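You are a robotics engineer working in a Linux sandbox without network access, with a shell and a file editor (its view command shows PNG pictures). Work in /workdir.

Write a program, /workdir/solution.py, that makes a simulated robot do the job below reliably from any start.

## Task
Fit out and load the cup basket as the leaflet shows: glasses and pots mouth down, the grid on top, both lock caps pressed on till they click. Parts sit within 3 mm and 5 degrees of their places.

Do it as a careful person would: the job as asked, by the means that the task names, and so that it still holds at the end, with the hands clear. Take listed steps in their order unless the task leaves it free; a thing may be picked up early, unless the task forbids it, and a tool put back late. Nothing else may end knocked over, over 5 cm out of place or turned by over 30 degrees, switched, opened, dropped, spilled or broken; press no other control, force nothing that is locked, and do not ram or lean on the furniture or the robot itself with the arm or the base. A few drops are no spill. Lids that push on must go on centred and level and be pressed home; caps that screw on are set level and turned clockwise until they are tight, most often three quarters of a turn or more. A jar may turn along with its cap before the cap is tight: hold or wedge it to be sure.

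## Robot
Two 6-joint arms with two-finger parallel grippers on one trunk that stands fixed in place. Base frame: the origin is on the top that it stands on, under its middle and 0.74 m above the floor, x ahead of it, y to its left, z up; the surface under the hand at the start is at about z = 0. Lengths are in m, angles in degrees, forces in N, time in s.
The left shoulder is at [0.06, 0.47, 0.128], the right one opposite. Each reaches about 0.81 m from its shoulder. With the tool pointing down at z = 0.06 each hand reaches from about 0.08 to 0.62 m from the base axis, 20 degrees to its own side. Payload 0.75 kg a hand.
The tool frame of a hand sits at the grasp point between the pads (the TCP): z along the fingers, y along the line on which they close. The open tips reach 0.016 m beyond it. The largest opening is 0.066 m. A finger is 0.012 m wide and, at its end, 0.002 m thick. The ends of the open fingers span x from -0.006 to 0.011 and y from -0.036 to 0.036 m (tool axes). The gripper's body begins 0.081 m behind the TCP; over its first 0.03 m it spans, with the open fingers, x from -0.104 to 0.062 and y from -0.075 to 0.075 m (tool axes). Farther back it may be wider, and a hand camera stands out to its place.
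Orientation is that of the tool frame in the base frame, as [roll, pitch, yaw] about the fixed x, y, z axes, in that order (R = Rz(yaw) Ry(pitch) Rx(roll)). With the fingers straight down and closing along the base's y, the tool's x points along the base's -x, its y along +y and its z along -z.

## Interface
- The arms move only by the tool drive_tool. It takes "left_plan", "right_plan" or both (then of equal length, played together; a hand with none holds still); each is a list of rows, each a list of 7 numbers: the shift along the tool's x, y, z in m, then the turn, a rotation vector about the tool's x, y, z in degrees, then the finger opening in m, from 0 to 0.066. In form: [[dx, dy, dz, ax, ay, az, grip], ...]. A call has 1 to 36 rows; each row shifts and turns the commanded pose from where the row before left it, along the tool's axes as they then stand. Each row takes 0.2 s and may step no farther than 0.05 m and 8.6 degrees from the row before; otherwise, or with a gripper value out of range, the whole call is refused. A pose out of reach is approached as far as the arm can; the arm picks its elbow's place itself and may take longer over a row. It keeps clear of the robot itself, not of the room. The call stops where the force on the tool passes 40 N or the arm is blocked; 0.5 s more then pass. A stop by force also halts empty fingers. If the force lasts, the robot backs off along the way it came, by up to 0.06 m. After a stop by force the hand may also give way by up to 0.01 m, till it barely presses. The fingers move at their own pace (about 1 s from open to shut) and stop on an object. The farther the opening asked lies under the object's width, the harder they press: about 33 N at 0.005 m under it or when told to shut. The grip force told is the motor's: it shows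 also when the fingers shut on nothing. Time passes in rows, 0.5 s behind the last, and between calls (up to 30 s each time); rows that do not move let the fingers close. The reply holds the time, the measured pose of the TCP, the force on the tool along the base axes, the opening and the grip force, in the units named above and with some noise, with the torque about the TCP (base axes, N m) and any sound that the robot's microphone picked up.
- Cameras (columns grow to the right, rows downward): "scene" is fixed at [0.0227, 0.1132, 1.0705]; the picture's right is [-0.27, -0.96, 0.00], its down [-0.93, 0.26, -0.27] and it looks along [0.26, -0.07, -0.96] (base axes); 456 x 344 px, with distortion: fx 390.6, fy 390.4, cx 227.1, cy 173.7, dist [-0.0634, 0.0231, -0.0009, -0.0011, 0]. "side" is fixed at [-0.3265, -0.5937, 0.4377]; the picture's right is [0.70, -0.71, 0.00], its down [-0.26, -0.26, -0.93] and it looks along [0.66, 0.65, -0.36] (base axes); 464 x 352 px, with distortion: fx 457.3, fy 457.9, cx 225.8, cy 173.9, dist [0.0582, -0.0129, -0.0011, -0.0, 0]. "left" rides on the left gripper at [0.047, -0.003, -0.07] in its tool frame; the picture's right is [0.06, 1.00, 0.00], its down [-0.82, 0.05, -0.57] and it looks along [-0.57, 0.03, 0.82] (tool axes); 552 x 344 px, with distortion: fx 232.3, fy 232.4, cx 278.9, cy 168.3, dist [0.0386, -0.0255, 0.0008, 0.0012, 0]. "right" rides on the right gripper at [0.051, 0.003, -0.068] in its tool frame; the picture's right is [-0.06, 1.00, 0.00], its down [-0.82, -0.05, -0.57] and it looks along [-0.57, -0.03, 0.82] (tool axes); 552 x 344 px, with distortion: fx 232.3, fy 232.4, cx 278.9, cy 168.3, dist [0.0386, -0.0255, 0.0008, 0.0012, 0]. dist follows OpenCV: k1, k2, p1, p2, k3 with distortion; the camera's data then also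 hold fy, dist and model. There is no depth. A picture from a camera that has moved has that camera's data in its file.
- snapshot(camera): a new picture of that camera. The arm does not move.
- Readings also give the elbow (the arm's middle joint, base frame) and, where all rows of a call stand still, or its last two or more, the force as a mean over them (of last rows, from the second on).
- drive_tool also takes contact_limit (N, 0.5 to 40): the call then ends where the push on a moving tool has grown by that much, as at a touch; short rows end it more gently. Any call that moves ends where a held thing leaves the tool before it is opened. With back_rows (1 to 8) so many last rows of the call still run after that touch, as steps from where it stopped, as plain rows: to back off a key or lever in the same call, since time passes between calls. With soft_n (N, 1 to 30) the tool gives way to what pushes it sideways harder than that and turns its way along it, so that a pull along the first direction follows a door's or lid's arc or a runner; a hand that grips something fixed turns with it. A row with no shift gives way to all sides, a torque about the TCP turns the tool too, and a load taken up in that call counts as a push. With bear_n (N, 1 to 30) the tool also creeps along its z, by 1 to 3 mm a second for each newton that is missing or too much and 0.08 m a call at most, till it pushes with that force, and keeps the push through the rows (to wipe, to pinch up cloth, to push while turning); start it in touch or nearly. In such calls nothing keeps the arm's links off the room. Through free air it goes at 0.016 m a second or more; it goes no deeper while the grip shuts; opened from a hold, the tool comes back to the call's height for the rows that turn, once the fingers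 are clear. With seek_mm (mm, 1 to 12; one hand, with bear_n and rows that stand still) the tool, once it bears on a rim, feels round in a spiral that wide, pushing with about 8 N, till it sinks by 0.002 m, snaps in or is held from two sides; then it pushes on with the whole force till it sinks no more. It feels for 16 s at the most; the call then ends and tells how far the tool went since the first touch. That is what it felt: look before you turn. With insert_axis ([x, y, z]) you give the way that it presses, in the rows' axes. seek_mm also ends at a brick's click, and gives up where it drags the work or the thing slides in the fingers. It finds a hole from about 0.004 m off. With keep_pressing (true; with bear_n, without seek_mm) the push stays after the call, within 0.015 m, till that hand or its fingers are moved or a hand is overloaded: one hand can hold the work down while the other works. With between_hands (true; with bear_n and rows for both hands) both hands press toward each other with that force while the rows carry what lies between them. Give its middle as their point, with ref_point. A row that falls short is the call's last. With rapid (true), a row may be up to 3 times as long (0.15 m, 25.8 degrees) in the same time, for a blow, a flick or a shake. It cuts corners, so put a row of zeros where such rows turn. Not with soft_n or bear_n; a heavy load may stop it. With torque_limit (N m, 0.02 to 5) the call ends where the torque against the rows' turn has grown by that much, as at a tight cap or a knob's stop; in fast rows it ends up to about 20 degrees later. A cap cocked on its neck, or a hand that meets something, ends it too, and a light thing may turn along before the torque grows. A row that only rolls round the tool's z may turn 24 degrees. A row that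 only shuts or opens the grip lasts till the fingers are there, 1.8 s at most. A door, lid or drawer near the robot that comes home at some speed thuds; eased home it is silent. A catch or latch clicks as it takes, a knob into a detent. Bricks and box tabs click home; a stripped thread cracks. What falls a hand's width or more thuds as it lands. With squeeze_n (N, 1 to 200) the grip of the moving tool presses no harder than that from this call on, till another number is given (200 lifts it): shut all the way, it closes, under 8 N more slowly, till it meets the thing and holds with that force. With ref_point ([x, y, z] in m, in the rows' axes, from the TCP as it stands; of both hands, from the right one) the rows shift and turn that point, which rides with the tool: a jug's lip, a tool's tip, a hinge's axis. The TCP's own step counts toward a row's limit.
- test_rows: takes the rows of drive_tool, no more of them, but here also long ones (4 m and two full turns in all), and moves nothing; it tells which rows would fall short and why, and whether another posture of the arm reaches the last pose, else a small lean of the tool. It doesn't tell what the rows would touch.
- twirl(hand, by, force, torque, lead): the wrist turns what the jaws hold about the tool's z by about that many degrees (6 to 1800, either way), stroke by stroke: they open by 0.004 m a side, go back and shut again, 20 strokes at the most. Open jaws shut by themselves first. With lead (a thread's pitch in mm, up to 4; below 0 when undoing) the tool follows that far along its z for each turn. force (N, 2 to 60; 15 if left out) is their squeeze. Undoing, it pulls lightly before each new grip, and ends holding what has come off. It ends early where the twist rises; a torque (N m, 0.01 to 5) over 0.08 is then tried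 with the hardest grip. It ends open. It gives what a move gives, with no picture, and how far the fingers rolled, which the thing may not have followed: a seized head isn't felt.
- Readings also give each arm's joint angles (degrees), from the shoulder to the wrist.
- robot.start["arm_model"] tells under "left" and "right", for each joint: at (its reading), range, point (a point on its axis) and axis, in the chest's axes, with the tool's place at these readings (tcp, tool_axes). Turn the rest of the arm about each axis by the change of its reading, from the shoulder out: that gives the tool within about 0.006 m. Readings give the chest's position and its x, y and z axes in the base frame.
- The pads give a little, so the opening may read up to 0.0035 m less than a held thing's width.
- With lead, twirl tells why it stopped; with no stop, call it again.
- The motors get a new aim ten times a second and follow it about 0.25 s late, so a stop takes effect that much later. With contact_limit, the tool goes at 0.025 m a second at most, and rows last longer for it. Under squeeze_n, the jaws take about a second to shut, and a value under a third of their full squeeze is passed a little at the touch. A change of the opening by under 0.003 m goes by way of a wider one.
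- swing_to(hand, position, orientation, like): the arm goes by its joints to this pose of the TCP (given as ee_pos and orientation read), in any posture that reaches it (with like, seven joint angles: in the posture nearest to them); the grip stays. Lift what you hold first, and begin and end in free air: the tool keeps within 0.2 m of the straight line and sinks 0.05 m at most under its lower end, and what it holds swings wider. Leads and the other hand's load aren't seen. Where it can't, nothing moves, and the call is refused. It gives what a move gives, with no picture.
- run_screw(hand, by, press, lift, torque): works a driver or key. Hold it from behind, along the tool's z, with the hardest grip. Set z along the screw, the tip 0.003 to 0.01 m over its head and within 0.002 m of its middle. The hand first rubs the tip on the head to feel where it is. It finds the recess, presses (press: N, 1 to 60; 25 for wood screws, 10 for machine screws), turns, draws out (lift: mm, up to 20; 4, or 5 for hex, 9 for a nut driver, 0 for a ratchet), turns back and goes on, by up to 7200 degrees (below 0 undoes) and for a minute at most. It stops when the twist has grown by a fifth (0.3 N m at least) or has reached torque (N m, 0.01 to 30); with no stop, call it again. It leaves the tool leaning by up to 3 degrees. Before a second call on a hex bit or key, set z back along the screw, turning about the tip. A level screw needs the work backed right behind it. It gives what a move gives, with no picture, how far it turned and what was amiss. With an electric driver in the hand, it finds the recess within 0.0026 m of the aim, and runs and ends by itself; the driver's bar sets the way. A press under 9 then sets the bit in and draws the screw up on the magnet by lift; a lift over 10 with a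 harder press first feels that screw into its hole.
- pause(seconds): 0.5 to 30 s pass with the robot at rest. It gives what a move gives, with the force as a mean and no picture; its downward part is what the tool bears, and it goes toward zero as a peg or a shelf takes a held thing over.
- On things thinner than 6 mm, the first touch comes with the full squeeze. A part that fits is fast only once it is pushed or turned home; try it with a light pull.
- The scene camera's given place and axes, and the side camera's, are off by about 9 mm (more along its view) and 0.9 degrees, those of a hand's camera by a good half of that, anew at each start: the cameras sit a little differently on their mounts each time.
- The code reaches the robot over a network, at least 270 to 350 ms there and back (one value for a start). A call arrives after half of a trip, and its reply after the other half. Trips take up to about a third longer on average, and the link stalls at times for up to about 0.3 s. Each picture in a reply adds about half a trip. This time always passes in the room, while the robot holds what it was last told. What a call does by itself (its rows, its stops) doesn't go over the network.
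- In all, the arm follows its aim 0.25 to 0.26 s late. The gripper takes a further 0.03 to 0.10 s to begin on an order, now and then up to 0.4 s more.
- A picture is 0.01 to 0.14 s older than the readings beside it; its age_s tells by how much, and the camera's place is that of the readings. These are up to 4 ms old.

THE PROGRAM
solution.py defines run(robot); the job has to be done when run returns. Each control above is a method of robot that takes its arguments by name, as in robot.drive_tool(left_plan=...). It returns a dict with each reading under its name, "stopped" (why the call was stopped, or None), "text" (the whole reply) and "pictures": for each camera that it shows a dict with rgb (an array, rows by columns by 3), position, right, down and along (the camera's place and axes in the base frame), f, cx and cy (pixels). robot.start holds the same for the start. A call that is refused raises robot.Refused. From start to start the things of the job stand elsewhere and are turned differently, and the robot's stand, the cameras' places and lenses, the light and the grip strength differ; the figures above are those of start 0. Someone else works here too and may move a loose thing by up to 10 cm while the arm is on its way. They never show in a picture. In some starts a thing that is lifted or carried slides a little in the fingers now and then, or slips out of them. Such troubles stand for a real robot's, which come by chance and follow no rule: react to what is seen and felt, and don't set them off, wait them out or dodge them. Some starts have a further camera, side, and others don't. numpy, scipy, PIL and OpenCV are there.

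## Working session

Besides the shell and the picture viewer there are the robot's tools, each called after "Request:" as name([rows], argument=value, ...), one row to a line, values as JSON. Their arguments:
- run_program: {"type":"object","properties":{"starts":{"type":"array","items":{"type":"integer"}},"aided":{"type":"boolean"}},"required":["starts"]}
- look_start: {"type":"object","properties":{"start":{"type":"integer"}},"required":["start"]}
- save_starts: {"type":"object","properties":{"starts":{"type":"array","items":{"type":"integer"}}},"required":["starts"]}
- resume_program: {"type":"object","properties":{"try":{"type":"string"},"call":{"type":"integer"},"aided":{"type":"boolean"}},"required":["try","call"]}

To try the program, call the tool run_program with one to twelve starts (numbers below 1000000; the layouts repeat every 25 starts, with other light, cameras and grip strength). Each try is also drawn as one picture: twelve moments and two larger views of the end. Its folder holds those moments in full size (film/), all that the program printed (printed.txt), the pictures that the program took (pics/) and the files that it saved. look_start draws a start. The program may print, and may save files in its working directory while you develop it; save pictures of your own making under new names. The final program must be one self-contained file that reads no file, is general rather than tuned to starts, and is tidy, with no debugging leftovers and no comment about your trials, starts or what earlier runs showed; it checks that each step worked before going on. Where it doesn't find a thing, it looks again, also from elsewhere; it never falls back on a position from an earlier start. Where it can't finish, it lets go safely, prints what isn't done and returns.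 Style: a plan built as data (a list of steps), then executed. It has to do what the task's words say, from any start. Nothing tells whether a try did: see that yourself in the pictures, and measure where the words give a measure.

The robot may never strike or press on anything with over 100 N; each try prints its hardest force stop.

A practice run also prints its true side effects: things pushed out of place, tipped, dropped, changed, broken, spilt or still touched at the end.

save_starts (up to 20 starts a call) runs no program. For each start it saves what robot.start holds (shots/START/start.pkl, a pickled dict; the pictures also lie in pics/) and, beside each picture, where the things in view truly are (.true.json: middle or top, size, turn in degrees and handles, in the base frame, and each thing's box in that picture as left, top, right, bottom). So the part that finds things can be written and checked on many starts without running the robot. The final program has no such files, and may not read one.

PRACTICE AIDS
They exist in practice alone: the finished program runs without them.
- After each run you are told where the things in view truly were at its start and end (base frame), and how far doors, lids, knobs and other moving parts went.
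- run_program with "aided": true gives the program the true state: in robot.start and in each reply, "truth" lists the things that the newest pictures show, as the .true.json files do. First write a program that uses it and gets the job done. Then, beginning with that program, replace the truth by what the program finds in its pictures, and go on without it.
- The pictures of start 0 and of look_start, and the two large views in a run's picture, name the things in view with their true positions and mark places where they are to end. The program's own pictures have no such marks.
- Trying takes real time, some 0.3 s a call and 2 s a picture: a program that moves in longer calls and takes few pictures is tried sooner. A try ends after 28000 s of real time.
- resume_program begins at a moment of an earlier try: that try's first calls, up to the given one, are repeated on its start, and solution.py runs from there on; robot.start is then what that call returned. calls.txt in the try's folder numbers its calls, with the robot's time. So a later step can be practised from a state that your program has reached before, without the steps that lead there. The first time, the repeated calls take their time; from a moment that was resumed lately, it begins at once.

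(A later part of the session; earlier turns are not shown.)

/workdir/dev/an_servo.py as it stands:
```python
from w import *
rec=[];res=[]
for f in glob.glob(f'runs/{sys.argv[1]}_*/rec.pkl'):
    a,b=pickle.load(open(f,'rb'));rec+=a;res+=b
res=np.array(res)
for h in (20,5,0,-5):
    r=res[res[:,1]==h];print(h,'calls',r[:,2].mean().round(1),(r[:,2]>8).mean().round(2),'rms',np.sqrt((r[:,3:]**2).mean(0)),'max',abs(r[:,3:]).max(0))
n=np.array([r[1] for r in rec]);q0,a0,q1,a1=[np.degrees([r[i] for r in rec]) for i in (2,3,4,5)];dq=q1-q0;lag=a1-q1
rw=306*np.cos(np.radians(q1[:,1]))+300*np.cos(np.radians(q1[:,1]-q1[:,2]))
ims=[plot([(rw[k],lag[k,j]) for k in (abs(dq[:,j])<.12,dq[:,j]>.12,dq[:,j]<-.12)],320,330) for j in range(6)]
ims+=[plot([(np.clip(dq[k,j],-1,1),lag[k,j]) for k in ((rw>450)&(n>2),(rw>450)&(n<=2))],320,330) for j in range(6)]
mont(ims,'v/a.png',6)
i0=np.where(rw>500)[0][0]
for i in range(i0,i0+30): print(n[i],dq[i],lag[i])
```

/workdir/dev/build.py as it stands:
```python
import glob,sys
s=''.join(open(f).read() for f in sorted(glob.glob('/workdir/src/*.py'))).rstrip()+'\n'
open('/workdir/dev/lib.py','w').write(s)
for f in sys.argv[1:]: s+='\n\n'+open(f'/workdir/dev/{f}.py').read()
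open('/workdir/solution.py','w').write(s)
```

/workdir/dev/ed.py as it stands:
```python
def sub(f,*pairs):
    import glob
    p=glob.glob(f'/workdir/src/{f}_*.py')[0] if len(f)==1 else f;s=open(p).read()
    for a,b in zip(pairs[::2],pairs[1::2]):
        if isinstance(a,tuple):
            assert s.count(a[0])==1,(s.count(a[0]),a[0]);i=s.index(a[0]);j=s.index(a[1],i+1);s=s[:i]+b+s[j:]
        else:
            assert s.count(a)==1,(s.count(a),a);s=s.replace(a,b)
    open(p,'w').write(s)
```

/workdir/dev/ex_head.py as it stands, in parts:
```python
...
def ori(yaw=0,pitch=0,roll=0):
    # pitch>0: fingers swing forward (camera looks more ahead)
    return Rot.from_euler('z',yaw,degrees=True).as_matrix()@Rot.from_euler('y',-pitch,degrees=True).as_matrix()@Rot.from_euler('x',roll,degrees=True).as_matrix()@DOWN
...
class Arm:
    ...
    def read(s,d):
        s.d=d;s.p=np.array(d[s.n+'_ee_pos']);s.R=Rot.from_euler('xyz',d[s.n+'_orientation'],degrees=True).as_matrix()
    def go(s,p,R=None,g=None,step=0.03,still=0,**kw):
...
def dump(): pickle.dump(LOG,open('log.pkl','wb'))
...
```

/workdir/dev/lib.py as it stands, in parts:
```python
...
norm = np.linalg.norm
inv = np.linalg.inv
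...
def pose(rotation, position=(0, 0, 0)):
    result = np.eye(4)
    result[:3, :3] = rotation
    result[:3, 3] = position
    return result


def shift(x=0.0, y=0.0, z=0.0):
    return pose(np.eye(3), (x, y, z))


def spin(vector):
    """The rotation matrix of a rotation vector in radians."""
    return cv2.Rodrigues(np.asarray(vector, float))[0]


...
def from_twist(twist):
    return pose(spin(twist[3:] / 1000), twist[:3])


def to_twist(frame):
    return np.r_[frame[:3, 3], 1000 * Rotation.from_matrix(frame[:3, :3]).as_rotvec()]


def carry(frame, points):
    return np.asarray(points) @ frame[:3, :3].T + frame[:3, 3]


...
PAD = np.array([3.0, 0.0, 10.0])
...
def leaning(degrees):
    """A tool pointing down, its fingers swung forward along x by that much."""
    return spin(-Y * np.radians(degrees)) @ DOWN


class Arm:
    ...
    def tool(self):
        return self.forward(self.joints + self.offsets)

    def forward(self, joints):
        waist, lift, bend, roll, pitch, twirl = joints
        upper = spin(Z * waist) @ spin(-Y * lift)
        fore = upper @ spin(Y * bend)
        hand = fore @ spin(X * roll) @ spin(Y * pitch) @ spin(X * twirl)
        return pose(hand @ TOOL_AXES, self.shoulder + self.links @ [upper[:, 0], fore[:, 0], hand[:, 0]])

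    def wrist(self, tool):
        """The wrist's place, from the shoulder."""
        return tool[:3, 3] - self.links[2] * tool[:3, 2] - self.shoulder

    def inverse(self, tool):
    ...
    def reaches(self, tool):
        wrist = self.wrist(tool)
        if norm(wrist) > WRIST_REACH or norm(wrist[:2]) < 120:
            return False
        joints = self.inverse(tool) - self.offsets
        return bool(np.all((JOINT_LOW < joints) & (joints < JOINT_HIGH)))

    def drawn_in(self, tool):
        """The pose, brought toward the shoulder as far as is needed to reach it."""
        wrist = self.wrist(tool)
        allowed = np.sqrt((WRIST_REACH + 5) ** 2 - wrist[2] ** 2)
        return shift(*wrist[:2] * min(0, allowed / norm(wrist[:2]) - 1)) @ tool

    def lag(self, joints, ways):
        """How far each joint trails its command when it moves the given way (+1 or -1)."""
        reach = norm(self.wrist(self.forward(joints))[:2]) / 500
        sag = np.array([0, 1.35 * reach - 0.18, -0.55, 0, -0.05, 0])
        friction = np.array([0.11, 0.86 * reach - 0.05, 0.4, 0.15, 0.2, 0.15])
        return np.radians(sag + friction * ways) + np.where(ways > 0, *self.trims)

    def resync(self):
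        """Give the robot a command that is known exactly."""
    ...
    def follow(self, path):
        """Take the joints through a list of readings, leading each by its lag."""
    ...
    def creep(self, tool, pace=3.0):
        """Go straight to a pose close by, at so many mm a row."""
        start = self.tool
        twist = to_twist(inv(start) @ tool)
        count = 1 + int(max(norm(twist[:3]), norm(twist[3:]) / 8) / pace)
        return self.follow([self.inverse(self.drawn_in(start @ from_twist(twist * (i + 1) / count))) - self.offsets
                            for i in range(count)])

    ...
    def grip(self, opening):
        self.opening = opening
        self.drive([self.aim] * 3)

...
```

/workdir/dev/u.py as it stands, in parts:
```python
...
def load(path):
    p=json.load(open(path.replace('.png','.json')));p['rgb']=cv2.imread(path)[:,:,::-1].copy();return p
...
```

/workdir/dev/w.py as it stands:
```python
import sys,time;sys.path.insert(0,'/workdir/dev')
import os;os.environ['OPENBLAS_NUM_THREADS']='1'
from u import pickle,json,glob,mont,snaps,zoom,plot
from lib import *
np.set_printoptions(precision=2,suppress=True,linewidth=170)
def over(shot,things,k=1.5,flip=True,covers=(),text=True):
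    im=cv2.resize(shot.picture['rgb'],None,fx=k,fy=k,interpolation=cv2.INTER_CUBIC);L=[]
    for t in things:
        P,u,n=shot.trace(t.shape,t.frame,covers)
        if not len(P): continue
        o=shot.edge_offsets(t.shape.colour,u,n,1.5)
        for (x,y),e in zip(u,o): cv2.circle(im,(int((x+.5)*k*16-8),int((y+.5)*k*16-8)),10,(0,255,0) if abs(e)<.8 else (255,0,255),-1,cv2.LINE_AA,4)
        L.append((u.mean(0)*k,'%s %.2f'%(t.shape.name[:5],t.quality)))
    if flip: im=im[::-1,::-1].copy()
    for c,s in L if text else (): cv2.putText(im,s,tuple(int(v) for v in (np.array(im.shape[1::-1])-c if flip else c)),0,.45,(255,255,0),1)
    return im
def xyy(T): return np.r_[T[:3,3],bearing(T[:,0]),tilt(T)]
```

```bash
cd /workdir && cp dev/ex_head.py solution.py && cat >> solution.py <<'E'
def run(robot):
    L=Arm(robot,'left');o=open('o.txt','w')
    def show(t,d): print(t,d['left_ee_pos'],d['left_orientation'],d['left_joint angles'],file=o)
    def drive(t,rows,**k): d=robot.drive_tool(left_plan=[[*map(float,r),.066] for r in rows],**k);L.read(d);show(t,d)
    L.go([.33,.06,.16],ori(-56));L.go([.33,.06,.14],step=.004)
    for i in range(5): show('pause',robot.pause(seconds=.5))
    for i in range(6): drive('zero',[[0]*6])
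    for i in range(8): drive('tiny',[[0,0,.0001,0,0,0]])
    for i in range(14): drive('y',[[0,.0003,0,0,0,0]])
    for i in range(14): drive('x',[[.0003,0,0,0,0,0]])
    for i in range(8): drive('z2',[[0,0,.001,0,0,0]]*2)
E
```

```text
(no output)
```

Request:
run_program(starts=[7], aided=true)

```text
start 7: the program ran to its end; ended at 69 s after 57 calls; force stops 0; side effects: none; picture: runs/013_start7/film.png
truly, at the start (base frame, m): 
truly, at the end (base frame, m):
```

```bash
cd /workdir && cat runs/013_start7/o.txt
```

```text
pause [0.329, 0.0586, 0.1364] [-180.0, -0.6, 124.0] [56.8, 28.4, 0.0, 66.8, 0.0, 85.4, 0.8]
pause [0.329, 0.0587, 0.1365] [-180.0, -0.6, 124.1] [56.8, 28.4, 0.0, 66.8, 0.0, 85.4, 0.8]
pause [0.329, 0.0588, 0.1365] [-180.0, -0.6, 124.1] [56.8, 28.3, 0.0, 66.9, 0.0, 85.4, 0.8]
pause [0.329, 0.0589, 0.1366] [-180.0, -0.6, 124.1] [56.8, 28.3, 0.0, 66.9, 0.0, 85.4, 0.8]
pause [0.329, 0.059, 0.1366] [-180.0, -0.5, 124.1] [56.8, 28.3, 0.0, 66.9, 0.0, 85.4, 0.8]
zero [0.329, 0.059, 0.1367] [-180.0, -0.5, 124.1] [56.8, 28.3, 0.0, 66.9, 0.0, 85.4, 0.8]
zero [0.3291, 0.059, 0.137] [-180.0, -0.5, 124.1] [56.8, 28.3, 0.0, 66.9, 0.0, 85.4, 0.8]
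zero [0.3291, 0.059, 0.1371] [-180.0, -0.5, 124.1] [56.8, 28.3, 0.0, 67.0, 0.0, 85.4, 0.8]
zero [0.3291, 0.059, 0.1372] [-180.0, -0.5, 124.1] [56.8, 28.2, 0.0, 67.0, 0.0, 85.3, 0.8]
zero [0.3291, 0.0591, 0.1372] [-180.0, -0.5, 124.1] [56.8, 28.2, 0.0, 67.0, 0.0, 85.3, 0.8]
zero [0.3291, 0.0591, 0.1373] [-180.0, -0.5, 124.1] [56.8, 28.2, 0.0, 67.0, 0.0, 85.3, 0.8]
tiny [0.3291, 0.0591, 0.1374] [-180.0, -0.5, 124.1] [56.8, 28.2, 0.0, 67.0, 0.0, 85.3, 0.8]
tiny [0.3291, 0.0592, 0.1374] [-180.0, -0.5, 124.1] [56.8, 28.2, 0.0, 67.0, 0.0, 85.3, 0.8]
tiny [0.3291, 0.0592, 0.1375] [-180.0, -0.5, 124.1] [56.8, 28.2, 0.0, 67.0, 0.0, 85.3, 0.8]
tiny [0.3292, 0.0591, 0.1377] [180.0, -0.5, 124.0] [56.8, 28.2, 0.0, 67.0, 0.0, 85.3, 0.7]
tiny [0.3292, 0.0591, 0.1377] [180.0, -0.4, 124.0] [56.8, 28.2, 0.0, 67.0, 0.0, 85.3, 0.7]
tiny [0.3292, 0.0592, 0.1378] [180.0, -0.4, 124.0] [56.8, 28.1, 0.0, 67.0, 0.0, 85.3, 0.7]
tiny [0.3293, 0.0592, 0.1379] [180.0, -0.4, 124.0] [56.8, 28.1, 0.0, 67.0, 0.0, 85.3, 0.7]
tiny [0.3293, 0.0592, 0.1379] [180.0, -0.4, 124.0] [56.8, 28.1, 0.0, 67.0, 0.0, 85.3, 0.7]
y [0.3292, 0.0594, 0.1372] [180.0, -0.4, 124.0] [56.7, 28.1, 0.0, 67.2, 0.0, 85.2, 0.7]
y [0.3293, 0.0593, 0.1373] [180.0, -0.4, 124.0] [56.7, 28.1, 0.0, 67.3, 0.0, 85.1, 0.7]
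y [0.3298, 0.0604, 0.1365] [180.0, -0.5, 124.0] [56.7, 28.1, 0.0, 67.4, 0.0, 85.1, 0.6]
y [0.3298, 0.0605, 0.1366] [180.0, -0.5, 124.0] [56.6, 28.1, 0.0, 67.4, 0.0, 85.1, 0.6]
y [0.3299, 0.0605, 0.1366] [180.0, -0.5, 124.0] [56.6, 28.0, 0.0, 67.4, 0.0, 85.1, 0.6]
y [0.3304, 0.0608, 0.1368] [180.0, -0.5, 124.0] [56.5, 28.0, 0.0, 67.4, 0.0, 85.1, 0.5]
y [0.3305, 0.0609, 0.1369] [180.0, -0.5, 124.0] [56.5, 28.0, 0.0, 67.4, 0.0, 85.1, 0.5]
y [0.3312, 0.0615, 0.1369] [180.0, -0.4, 124.0] [56.4, 28.0, 0.0, 67.4, 0.0, 85.1, 0.4]
y [0.3313, 0.0615, 0.137] [180.0, -0.4, 124.0] [56.4, 28.0, 0.0, 67.4, 0.0, 85.1, 0.4]
y [0.3313, 0.0616, 0.137] [180.0, -0.4, 124.0] [56.4, 28.0, 0.0, 67.4, 0.0, 85.1, 0.4]
y [0.3313, 0.0616, 0.1371] [180.0, -0.4, 124.0] [56.4, 28.0, 0.0, 67.4, 0.0, 85.1, 0.4]
y [0.3313, 0.0616, 0.1372] [180.0, -0.4, 124.0] [56.4, 28.0, 0.0, 67.4, 0.0, 85.1, 0.4]
y [0.3314, 0.0616, 0.1372] [180.0, -0.4, 124.0] [56.4, 28.0, 0.0, 67.4, 0.0, 85.1, 0.4]
y [0.3322, 0.062, 0.1373] [180.0, -0.4, 124.0] [56.3, 27.9, 0.0, 67.4, 0.0, 85.1, 0.3]
x [0.3323, 0.062, 0.1374] [180.0, -0.4, 124.0] [56.3, 27.9, 0.0, 67.4, 0.0, 85.1, 0.3]
x [0.3321, 0.0623, 0.1368] [180.0, -0.4, 124.0] [56.3, 27.9, 0.0, 67.6, 0.0, 85.0, 0.3]
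x [0.3321, 0.0624, 0.1368] [180.0, -0.4, 124.0] [56.3, 27.9, 0.0, 67.6, 0.0, 85.0, 0.3]
x [0.3321, 0.0625, 0.1368] [180.0, -0.4, 124.0] [56.3, 27.9, 0.0, 67.6, 0.0, 84.9, 0.3]
x [0.332, 0.0626, 0.1367] [180.0, -0.4, 124.0] [56.3, 27.9, 0.0, 67.7, 0.0, 84.9, 0.3]
x [0.3319, 0.0629, 0.1363] [180.0, -0.5, 124.0] [56.3, 27.8, 0.0, 67.8, 0.0, 84.9, 0.3]
x [0.3316, 0.0634, 0.1354] [180.0, -0.6, 124.0] [56.3, 27.8, 0.0, 68.0, 0.0, 84.8, 0.3]
x [0.3316, 0.0635, 0.1354] [180.0, -0.6, 124.0] [56.3, 27.8, 0.0, 68.1, 0.0, 84.7, 0.3]
x [0.3316, 0.0636, 0.1354] [180.0, -0.6, 124.0] [56.3, 27.8, 0.0, 68.1, 0.0, 84.7, 0.2]
x [0.3314, 0.0639, 0.1349] [180.0, -0.6, 124.0] [56.3, 27.8, 0.0, 68.2, 0.0, 84.7, 0.2]
x [0.3313, 0.0641, 0.1347] [180.0, -0.6, 124.0] [56.3, 27.7, 0.0, 68.3, 0.0, 84.7, 0.2]
x [0.3311, 0.0644, 0.1345] [-180.0, -0.7, 124.0] [56.2, 27.7, 0.0, 68.4, 0.0, 84.7, 0.2]
x [0.3311, 0.0645, 0.1346] [-180.0, -0.7, 124.0] [56.2, 27.7, 0.0, 68.4, 0.0, 84.7, 0.2]
x [0.331, 0.0647, 0.134] [-180.0, -0.7, 124.0] [56.2, 27.7, 0.0, 68.5, 0.0, 84.6, 0.2]
z2 [0.3311, 0.0648, 0.1325] [-180.0, -0.7, 124.0] [56.2, 27.6, 0.0, 68.9, 0.0, 84.2, 0.2]
z2 [0.331, 0.065, 0.1312] [-180.0, -0.6, 124.0] [56.2, 27.6, 0.0, 69.2, 0.0, 83.9, 0.2]
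z2 [0.331, 0.0652, 0.1299] [180.0, -0.5, 124.0] [56.2, 27.6, 0.0, 69.5, 0.0, 83.5, 0.2]
z2 [0.3312, 0.065, 0.1294] [180.0, -0.4, 124.0] [56.2, 27.5, 0.0, 69.6, 0.0, 83.3, 0.2]
z2 [0.3309, 0.0652, 0.1272] [180.0, -0.4, 124.0] [56.2, 27.5, 0.0, 70.1, 0.0, 82.9, 0.2]
z2 [0.331, 0.0656, 0.1249] [180.0, -0.4, 124.0] [56.2, 27.5, 0.0, 70.6, 0.0, 82.4, 0.2]
z2 [0.3308, 0.066, 0.1236] [180.0, -0.4, 124.0] [56.2, 27.5, 0.0, 71.0, 0.0, 82.0, 0.2]
z2 [0.3312, 0.0655, 0.1232] [-180.0, -0.2, 124.0] [56.2, 27.4, 0.0, 71.1, 0.0, 81.7, 0.2]
```

```bash
cd /workdir && ./py - <<'E'
from ed import sub
sub('d',("        lead[1] += np.radians(0.3)","\n    def travel"),"""        return self.drive(aims)
""","""friction = np.array([0.11, 0.86 * reach - 0.05, 0.4, 0.15, 0.2, 0.15])
        return np.radians(sag + friction * ways) + np.where(ways > 0, *self.trims)""","""friction = np.array([0.1, 0.86 * reach - 0.05, 0.35, 0.05, 0.15, 0.05])
        return np.radians(sag + friction * ways)""","        self.trims = np.zeros((2, 6))\n","","        self.trims *= 0.5\n","",
("    def settle(","    def grip("),'''    def nudge(self, way, pace=3.0):
        """Shift the command without turning it, which leaves each joint's lag as it is."""
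        count = 1 + int(norm(way) / pace)
        return self.drive([shift(*way * (i + 1) / count) @ self.aim for i in range(count)])

    def settle(self, tool, point, within):
        """Work off the error left by a move, minding where a point of the tool frame comes to lie."""
        for _ in range(8):
            miss = carry(tool, point) - carry(self.tool, point)
            skew = to_twist(tool @ inv(self.tool))[3:]
            skewed = norm(skew / (18, 18, 9)) > within
            if norm(miss * (1, 1, 0.3)) < within and not skewed:
                return
            if skewed:
                self.drive([pose(spin(0.0007 * skew) @ self.aim[:3, :3],
                                 self.aim[:3, 3] + 0.8 * (tool - self.tool)[:3, 3])])
            else:
                self.nudge(0.8 * miss)

''')
E
cat > dev/t_servo.py <<'E'
import pickle
def run(robot):
    rec=[];res=[];od=Arm.drive
    def drive(s,aims):
        q0=s.joints;a0=s.inverse(s.aim);r=od(s,aims);rec.append((s.name,len(aims),q0,a0,s.joints,s.inverse(s.aim)));return r
    Arm.drive=drive
    A=[Arm(robot,n) for n in ('left','right')];rng=np.random.default_rng()
    P=lambda a,r,az,z,yaw,lean:pose(spin(Z*np.radians(az+yaw))@leaning(lean),(60+r*np.cos(np.radians(az)),a.shoulder[1]+r*np.sin(np.radians(az)),z))
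    for a in A: a.resync();a.creep(P(a,260,-a.side*25,200,0,0),25)
    for a in A[:1]:
        for r in (200,360,480,540,570,600,620,560):
            while 1:
                T=P(a,r,-a.side*rng.uniform(58,66),130,rng.uniform(-45,45),rng.uniform(0,30))
                if a.reaches(shift(z=35)@T):break
            a.creep(shift(z=35)@T,20);G=shift(z=20)@T;a.creep(G)
            def log(h,n): res.append((r,h,n,*(carry(a.tool,(0,0,40))-carry(G,(0,0,40))),*to_twist(a.tool@inv(G))[3:]))
            log(21,1)
            for h,d in ((20,0),(5,1),(4,1),(0,1)):
                T=shift(*rng.normal(0,d,2))@T;n=len(rec);G=shift(z=h)@T
                if d: a.nudge(carry(G,(0,0,40))-carry(a.tool,(0,0,40)))
                a.settle(G,(0,0,40),.5);log(h,len(rec)-n)
            G=shift(z=-5)@T;a.nudge(-5*Z,1.5);log(-5,1)
            G=shift(z=-15)@T;a.nudge(-10*Z);log(-15,1)
            a.creep(shift(z=35)@T,8)
    pickle.dump((rec,res),open('rec.pkl','wb'))
E
sed -i 's/for h in (20,5,0,-5)/for h in (21,20,5,4,0,-5,-15)/; $d' dev/an_servo.py
python3 dev/build.py t_servo
```

```text
(no output)
```

Request:
run_program(starts=[7,3,11,0,1,2], aided=true)

```text
start 7: the program ran to its end; ended at 314 s after 239 calls; force stops 0; side effects: none; picture: runs/014_start7/film.png
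truly, at the start (base frame, m): 
truly, at the end (base frame, m):

start 3: the program ran to its end; ended at 315 s after 241 calls; force stops 0; side effects: none; picture: runs/014_start3/film.png
truly, at the start (base frame, m): 
truly, at the end (base frame, m):

start 11: the program ran to its end; ended at 307 s after 240 calls; force stops 0; side effects: none; picture: runs/014_start11/film.png
truly, at the start (base frame, m): 
truly, at the end (base frame, m):

start 0: the program ran to its end; ended at 346 s after 271 calls; force stops 0; side effects: none; picture: runs/014_start0/film.png
truly, at the start (base frame, m): 
truly, at the end (base frame, m):

start 1: the program ran to its end; ended at 305 s after 256 calls; force stops 0; side effects: none; picture: runs/014_start1/film.png
truly, at the start (base frame, m): 
truly, at the end (base frame, m):

start 2: the program ran to its end; ended at 299 s after 238 calls; force stops 0; side effects: none; picture: runs/014_start2/film.png
truly, at the start (base frame, m): 
truly, at the end (base frame, m):
```

```bash
cd /workdir; ./py dev/an_servo.py 014
```

```text
21 calls 1.0 0.0 rms [0.81 0.76 1.66 3.96 2.89 2.79] max [ 2.02  1.67  4.67 10.12  8.02  7.06]
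20 calls 5.2 0.0 rms [0.49 0.55 1.42 3.83 3.01 2.02] max [1.96 1.74 5.4  9.37 7.39 4.44]
5 calls 6.8 0.52 rms [0.48 0.52 1.42 4.23 2.69 2.18] max [1.36 1.43 4.32 9.8  6.35 4.58]
4 calls 6.6 0.54 rms [0.51 0.84 1.52 4.48 2.94 2.42] max [ 1.82  2.87  3.56 12.36  6.84  6.25]
0 calls 6.9 0.56 rms [0.56 0.88 1.93 4.78 2.92 2.49] max [ 1.69  2.56  7.57 13.21  8.51  6.79]
-5 calls 1.0 0.0 rms [0.89 1.39 3.62 5.43 3.32 2.87] max [ 2.12  2.99  8.69 12.48  9.57  6.79]
-15 calls 1.0 0.0 rms [1.07 1.78 5.29 7.85 4.42 2.72] max [ 2.76  4.22 10.72 19.26 11.48  5.71]
```

```bash
cd /workdir && cp dev/ex_head.py solution.py && cat >> solution.py <<'E'
def run(robot):
    L=Arm(robot,'left');o={}
    def drive(t,rows,**k): d=robot.drive_tool(left_plan=[[*map(float,r),.066] for r in rows],**k);L.read(d);o.setdefault(t,[]).append([*d['left_ee_pos'],*d['left_orientation']])
    L.go([.33,.06,.16],ori(-56))
    for t,st,n,k in (('1x2',.002,1,{}),('2x1',.001,2,{}),('10x.2',.0002,10,{}),('20x.1',.0001,20,{}),('cl',.001,2,dict(contact_limit=20))):
        drive('a',[[0,0,.004,0,0,0]]*5)
        for i in range(14): drive(t,[[0,0,st,0,0,0]]*n,**k)
        drive('a',[[0,0,-.024,0,0,0]]*2)
    for i in range(14): drive('y',[[0,.0001*(1 if i<7 else -1),0,0,0,0]]*5)
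    pickle.dump(o,open('o.pkl','wb'))
E
```

```text
(no output)
```

Request:
run_program(starts=[7], aided=true)

```text
start 7: the program ran to its end; ended at 208 s after 95 calls; force stops 0; side effects: none; picture: runs/015_start7/film.png
truly, at the start (base frame, m): 
truly, at the end (base frame, m):
```

```bash
cd /workdir && ./py - <<'E'
from w import *
o=pickle.load(open('runs/015_start7/o.pkl','rb'));np.set_printoptions(precision=1)
for k,v in o.items():
    v=np.array(v);p=(v[:,:3]*1000-[330,60,0])@spin(Z*np.radians(-56));print(k);print(p[:,0],'\n',p[:,1],'\n',np.diff(p[:,2]))
E
```

```text
a
[ 0.7 -1.4  1.  -0.8 -0.  -0.9 -0.2 -1.4  0.3 -1. ] 
 [-1.7 -1.5 -1.2 -0.9 -0.6 -0.7 -0.6 -0.6 -0.3 -0.4] 
 [ 11.5  -9.2  12.6 -14.1  13.4 -13.8  12.7 -11.   10.3]
1x2
[ 0.7  0.4 -0.   0.4  0.1  0.3 -0.2  0.5  0.7  1.4  0.5  0.9  0.3  0.9] 
 [-1.5 -1.6 -1.4 -1.4 -1.5 -1.5 -1.4 -1.2 -1.2 -1.  -1.  -0.8 -0.9 -0.8] 
 [-1.9 -2.3 -0.5 -2.  -1.5 -1.4 -0.8 -0.1 -0.8 -2.3 -1.3 -2.8 -0.3]
2x1
[ 0.4  0.1 -0.3 -0.7 -0.6  0.4 -0.3  0.3  0.4  0.2 -0.2  0.3  0.4  0.1] 
 [-1.1 -1.1 -0.9 -0.9 -0.8 -0.7 -0.6 -0.6 -0.5 -0.5 -0.5 -0.4 -0.3 -0.3] 
 [-3.5 -1.6 -1.8 -0.1 -0.6 -2.3 -0.5 -1.2 -2.  -2.2 -0.4 -1.6 -2.1]
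10x.2
[-0.2 -0.1  0.6  0.1 -0.4 -0.5  0.2  0.1  0.  -0.1  0.4  0.2  0.2  0.4] 
 [-0.5 -0.4 -0.4 -0.3 -0.3 -0.2 -0.  -0.2  0.  -0.  -0.1  0.1 -0.   0.1] 
 [-1.5 -0.3 -2.  -1.5 -2.8 -0.2 -1.7 -1.2 -1.9 -0.5 -1.6 -2.4 -1.3]
20x.1
[ 0.2  0.3  0.  -0.4  0.  -0.1 -0.2  0.2 -0.3  0.3  0.1 -0.   0.1  0. ] 
 [-0.5 -0.4 -0.1 -0.2 -0.1 -0.1 -0.1 -0.  -0.1  0.2 -0.1  0.1  0.2  0.2] 
 [-1.3 -1.  -2.3 -0.7 -0.5 -2.7 -1.  -1.6 -1.2 -1.7 -2.3 -1.7 -1.7]
cl
[ 0.2 -0.1  0.7  0.2  0.9  1.2  1.1  1.   0.9  0.7  0.5  0.5  0.5  0.5] 
 [-0.  -0.2 -0.1 -0.   0.  -0.1 -0.   0.1  0.1  0.1  0.   0.2  0.2  0.2] 
 [-1.5 -0.4 -2.5 -0.1 -0.7 -2.3 -1.1 -1.7 -1.8 -1.4 -1.8 -1.5 -1.9]
y
[-0.3 -0.2 -0.  -0.3 -0.4 -0.3 -0.2 -0.3 -0.3 -0.3 -0.3 -0.3 -0.5 -0.5] 
 [-0.5 -0.6 -0.2  0.8  0.9  1.   2.1  2.1  2.2  2.1  2.2  2.1  1.7  1.2] 
 [0.8 0.5 0.5 0.4 0.5 0.4 0.3 0.2 0.1 0.2 0.2 0.4 0.2]
```

```bash
cd /workdir && ls src runs | head -60 && sed -n '/def lag/,/def grip/p' src/d_arm.py
```

```text
runs:
001_start0
003_start0
004_start10
005_start10
005_start35
005_start60
006_start0
006_start1
006_start12
006_start13
006_start14
006_start16
006_start2
006_start3
006_start4
006_start5
006_start7
006_start9
007_start13
007_start7
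008_start7
009_start3
010_start11
010_start16
010_start3
010_start7
011_start11
011_start3
011_start7
012_start11
012_start3
012_start7
013_start7
014_start0
014_start1
014_start11
014_start2
014_start3
014_start7
015_start7

src:
a_geometry.py
b_shapes.py
c_vision.py
d_arm.py
    def lag(self, joints, ways):
        """How far each joint trails its command when it moves the given way (+1 or -1)."""
        reach = norm(self.wrist(self.forward(joints))[:2]) / 500
        sag = np.array([0, 1.35 * reach - 0.18, -0.55, 0, -0.05, 0])
        friction = np.array([0.1, 0.86 * reach - 0.05, 0.35, 0.05, 0.15, 0.05])
        return np.radians(sag + friction * ways)

    def resync(self):
        """Give the robot a command that is known exactly."""
        aim = self.forward(self.joints + self.lag(self.joints, np.zeros(6)))
        aim = self.drawn_in(aim)
        angles = Rotation.from_matrix(aim[:3, :3]).as_euler('xyz', degrees=True).round(1)
        position = (aim[:3, 3] / 1000).round(4)
        try:
            reply = self.robot.swing_to(hand=self.name, position=position.tolist(), orientation=angles.tolist())
        except self.robot.Refused:
            return
        self.note(reply)
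        self.aim = pose(Rotation.from_euler('xyz', angles, degrees=True).as_matrix(), 1000 * position)
        self.aim_known = not reply['stopped']

    def drive(self, aims):
        """Send commanded poses, one per row; returns the replies' text."""
        heard, aims = '', list(aims)
        while aims:
            rows = []
            while aims and len(rows) < 36:
                twist = to_twist(inv(self.aim) @ aims[0])
                excess = max(norm(twist[:3]) / 45, norm(twist[3:]) / 140)
                if excess > 1:
                    twist /= np.ceil(excess)
                else:
                    aims.pop(0)
                metres, degrees = (twist[:3] / 1000).round(4), np.degrees(twist[3:] / 1000).round(2)
                self.aim = self.aim @ pose(spin(np.radians(degrees)), 1000 * metres)
                rows.append([*metres.tolist(), *degrees.tolist(), round(float(self.opening) / 1000, 4)])
            try:
                reply = self.robot.drive_tool(**{f'{self.name}_plan': rows})
                self.note(reply)
                heard += reply['text']
                problem = reply['stopped'] or ('out of reach' in reply['text'] and 'a pose was out of reach')
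            except self.robot.Refused as refusal:
                problem = str(refusal)
            if problem:
                self.aim = self.forward(self.joints + self.lag(self.joints, np.zeros(6)))
                self.aim_known = False
                raise Trouble(f'the {self.name} arm stopped: {problem}')
        return heard

    def follow(self, path):
        """Take the joints through a list of readings, leading each by its lag."""
        before, lead, aims = self.joints, self.inverse(self.aim) - self.joints, []
        for joints in path:
            moves = abs(joints - before) > np.radians(0.03)
            lead = np.where(moves, self.lag(joints, np.sign(joints - before)), lead)
            before = np.where(moves, joints, before)
            aims.append(self.forward(before + lead))
        return self.drive(aims)

    def travel(self, tools):
        self.follow([self.inverse(tool) - self.offsets for tool in tools])

    def creep(self, tool, pace=3.0):
        """Go straight to a pose close by, at so many mm a row."""
        start = self.tool
        twist = to_twist(inv(start) @ tool)
        count = 1 + int(max(norm(twist[:3]), norm(twist[3:]) / 8) / pace)
        return self.follow([self.inverse(self.drawn_in(start @ from_twist(twist * (i + 1) / count))) - self.offsets
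                            for i in range(count)])

    def nudge(self, way, pace=3.0):
        """Shift the command without turning it, which leaves each joint's lag as it is."""
        count = 1 + int(norm(way) / pace)
        return self.drive([shift(*way * (i + 1) / count) @ self.aim for i in range(count)])

    def settle(self, tool, point, within):
        """Work off the error left by a move, minding where a point of the tool frame comes to lie."""
        for _ in range(8):
            miss = carry(tool, point) - carry(self.tool, point)
            skew = to_twist(tool @ inv(self.tool))[3:]
            skewed = norm(skew / (18, 18, 9)) > within
            if norm(miss * (1, 1, 0.3)) < within and not skewed:
                return
            if skewed:
                self.drive([pose(spin(0.0007 * skew) @ self.aim[:3, :3],
                                 self.aim[:3, 3] + 0.8 * (tool - self.tool)[:3, 3])])
            else:
                self.nudge(0.8 * miss)

    def grip(self, opening):
```

```bash
cd /workdir
./py - <<'E'
from ed import sub
sub('d',('''        """How far each joint trails''','    def resync'),'''        """How far each joint trails its command when it moves the given way (-1 to 1)."""
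        reach = norm(self.wrist(self.forward(joints))[:2]) / 500
        sag = np.array([0, 1.35 * reach - 0.18, -0.55, 0, -0.05, 0])
        friction = np.array([0.1, 0.86 * reach - 0.05, 0.35, 0.1, 0.15, 0.1])
        return np.radians(sag + friction * ways) + self.trim

''',"        self.mount = None\n","        self.trim = np.zeros(6)\n        self.mount = None\n",
("    def follow(","    def grip("),'''    def follow(self, tools):
        """Take the tool through poses, one per row, leading each joint by its lag."""
        path = [self.joints] + [self.inverse(self.drawn_in(tool)) - self.offsets for tool in tools]
        return self.drive([self.forward(joints + self.lag(joints, np.tanh((joints - path[max(i - 3, 0)]) / SOFT)))
                           for i, joints in enumerate(path[1:])])

    def creep(self, tool, pace=4.0):
        """Go straight to a pose close by, at so many mm a row."""
        start = self.tool
        twist = to_twist(inv(start) @ tool)
        count = 1 + int(max(norm(twist[:3]), norm(twist[3:]) / 8) / pace)
        return self.follow([start @ from_twist(twist * (i + 1) / count) for i in range(count)])

    def settle(self, tool, within, point=PAD, pace=4.0):
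        """Creep to a pose till a point of the tool frame is within so many mm of where it should be."""
        tool = self.drawn_in(tool)
        for _ in range(8):
            self.creep(tool, pace)
            miss = np.r_[carry(tool, point) - carry(self.tool, point), to_twist(tool @ inv(self.tool))[3:]]
            if norm(miss * (1, 1, 0.25, 0.02, 0.02, 0.06)) < within:
                return
            self.trim = np.clip(self.trim + GAIN * (self.inverse(tool) - self.offsets - self.joints), -0.012, 0.012)

''',"WIDE = 66.0\n","WIDE = 66.0\nSOFT, GAIN = 0.002, 0.3\n")
E
python3 dev/build.py; cat > /tmp/a.py <<'E'
from w import *
import lib
class R: start=pickle.load(open('shots/7/start.pkl','rb'))
rng=np.random.default_rng(0)
class Sim(Arm):
    n=0
    def drive(s,aims):
        s.n+=1;N=from_twist(rng.normal(0,[.4]*3+[2.3]*3));t=s.trim;s.trim=0*t;sag=s.lag(s.joints,np.zeros(6))+s.b;f=(s.lag(s.joints,np.ones(6))-sag+s.b)*s.k;s.trim=t
        for a in aims[-1:]:
            c=s.inverse(a@N)-sag;s.joints=np.clip(s.joints,c-f,c+f)
        s.joints=s.joints+(c-s.joints)/f*np.radians(.02);s.aim=a
for soft in (.0005,.0015,.004):
  for gain in (.1,.2,.35):
    lib.SOFT,lib.GAIN=soft,gain;out=[];rng=np.random.default_rng(0)
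    for k in range(100):
        a=Sim(R,'left');a.b=np.radians(rng.normal(0,[.01,.15,.12,.03,.08,.03]));a.k=np.array([1.1,1,1.1,1.4,1.3,1.4])*rng.normal(1,.08,6)
        T=pose(spin(-Z*1)@leaning(10),(370,0,90));a.joints=a.inverse(shift(z=30)@T);a.settle(T,1);T=shift(.7,-.7,-15)@T;n=a.n;a.settle(T,.6,(0,0,40));n=a.n-n
        e=carry(a.tool,(0,0,40))-carry(T,(0,0,40));T=shift(z=-6)@T;a.creep(T);out.append([n,*e,*(carry(a.tool,(0,0,40))-carry(T,(0,0,40)))])
    o=np.array(out);print(soft,gain,o[:,0].mean(),np.sqrt((o[:,1:]**2).mean(0)))
E
./py /tmp/a.py
```

```text
0.0005 0.1 2.69 [0.22 0.29 0.91 0.45 0.6  1.41]
0.0005 0.2 2.88 [0.22 0.28 0.77 0.45 0.55 1.22]
0.0005 0.35 2.61 [0.25 0.25 0.85 0.36 0.58 1.14]
0.0015 0.1 2.86 [0.21 0.28 0.93 0.41 0.65 1.43]
0.0015 0.2 2.56 [0.24 0.31 0.96 0.39 0.55 1.25]
0.0015 0.35 2.53 [0.23 0.27 0.9  0.39 0.51 1.18]
0.004 0.1 2.95 [0.26 0.28 1.14 0.46 0.63 1.57]
0.004 0.2 2.81 [0.24 0.31 1.13 0.4  0.54 1.51]
0.004 0.35 2.7 [0.26 0.3  1.   0.4  0.56 1.68]
```

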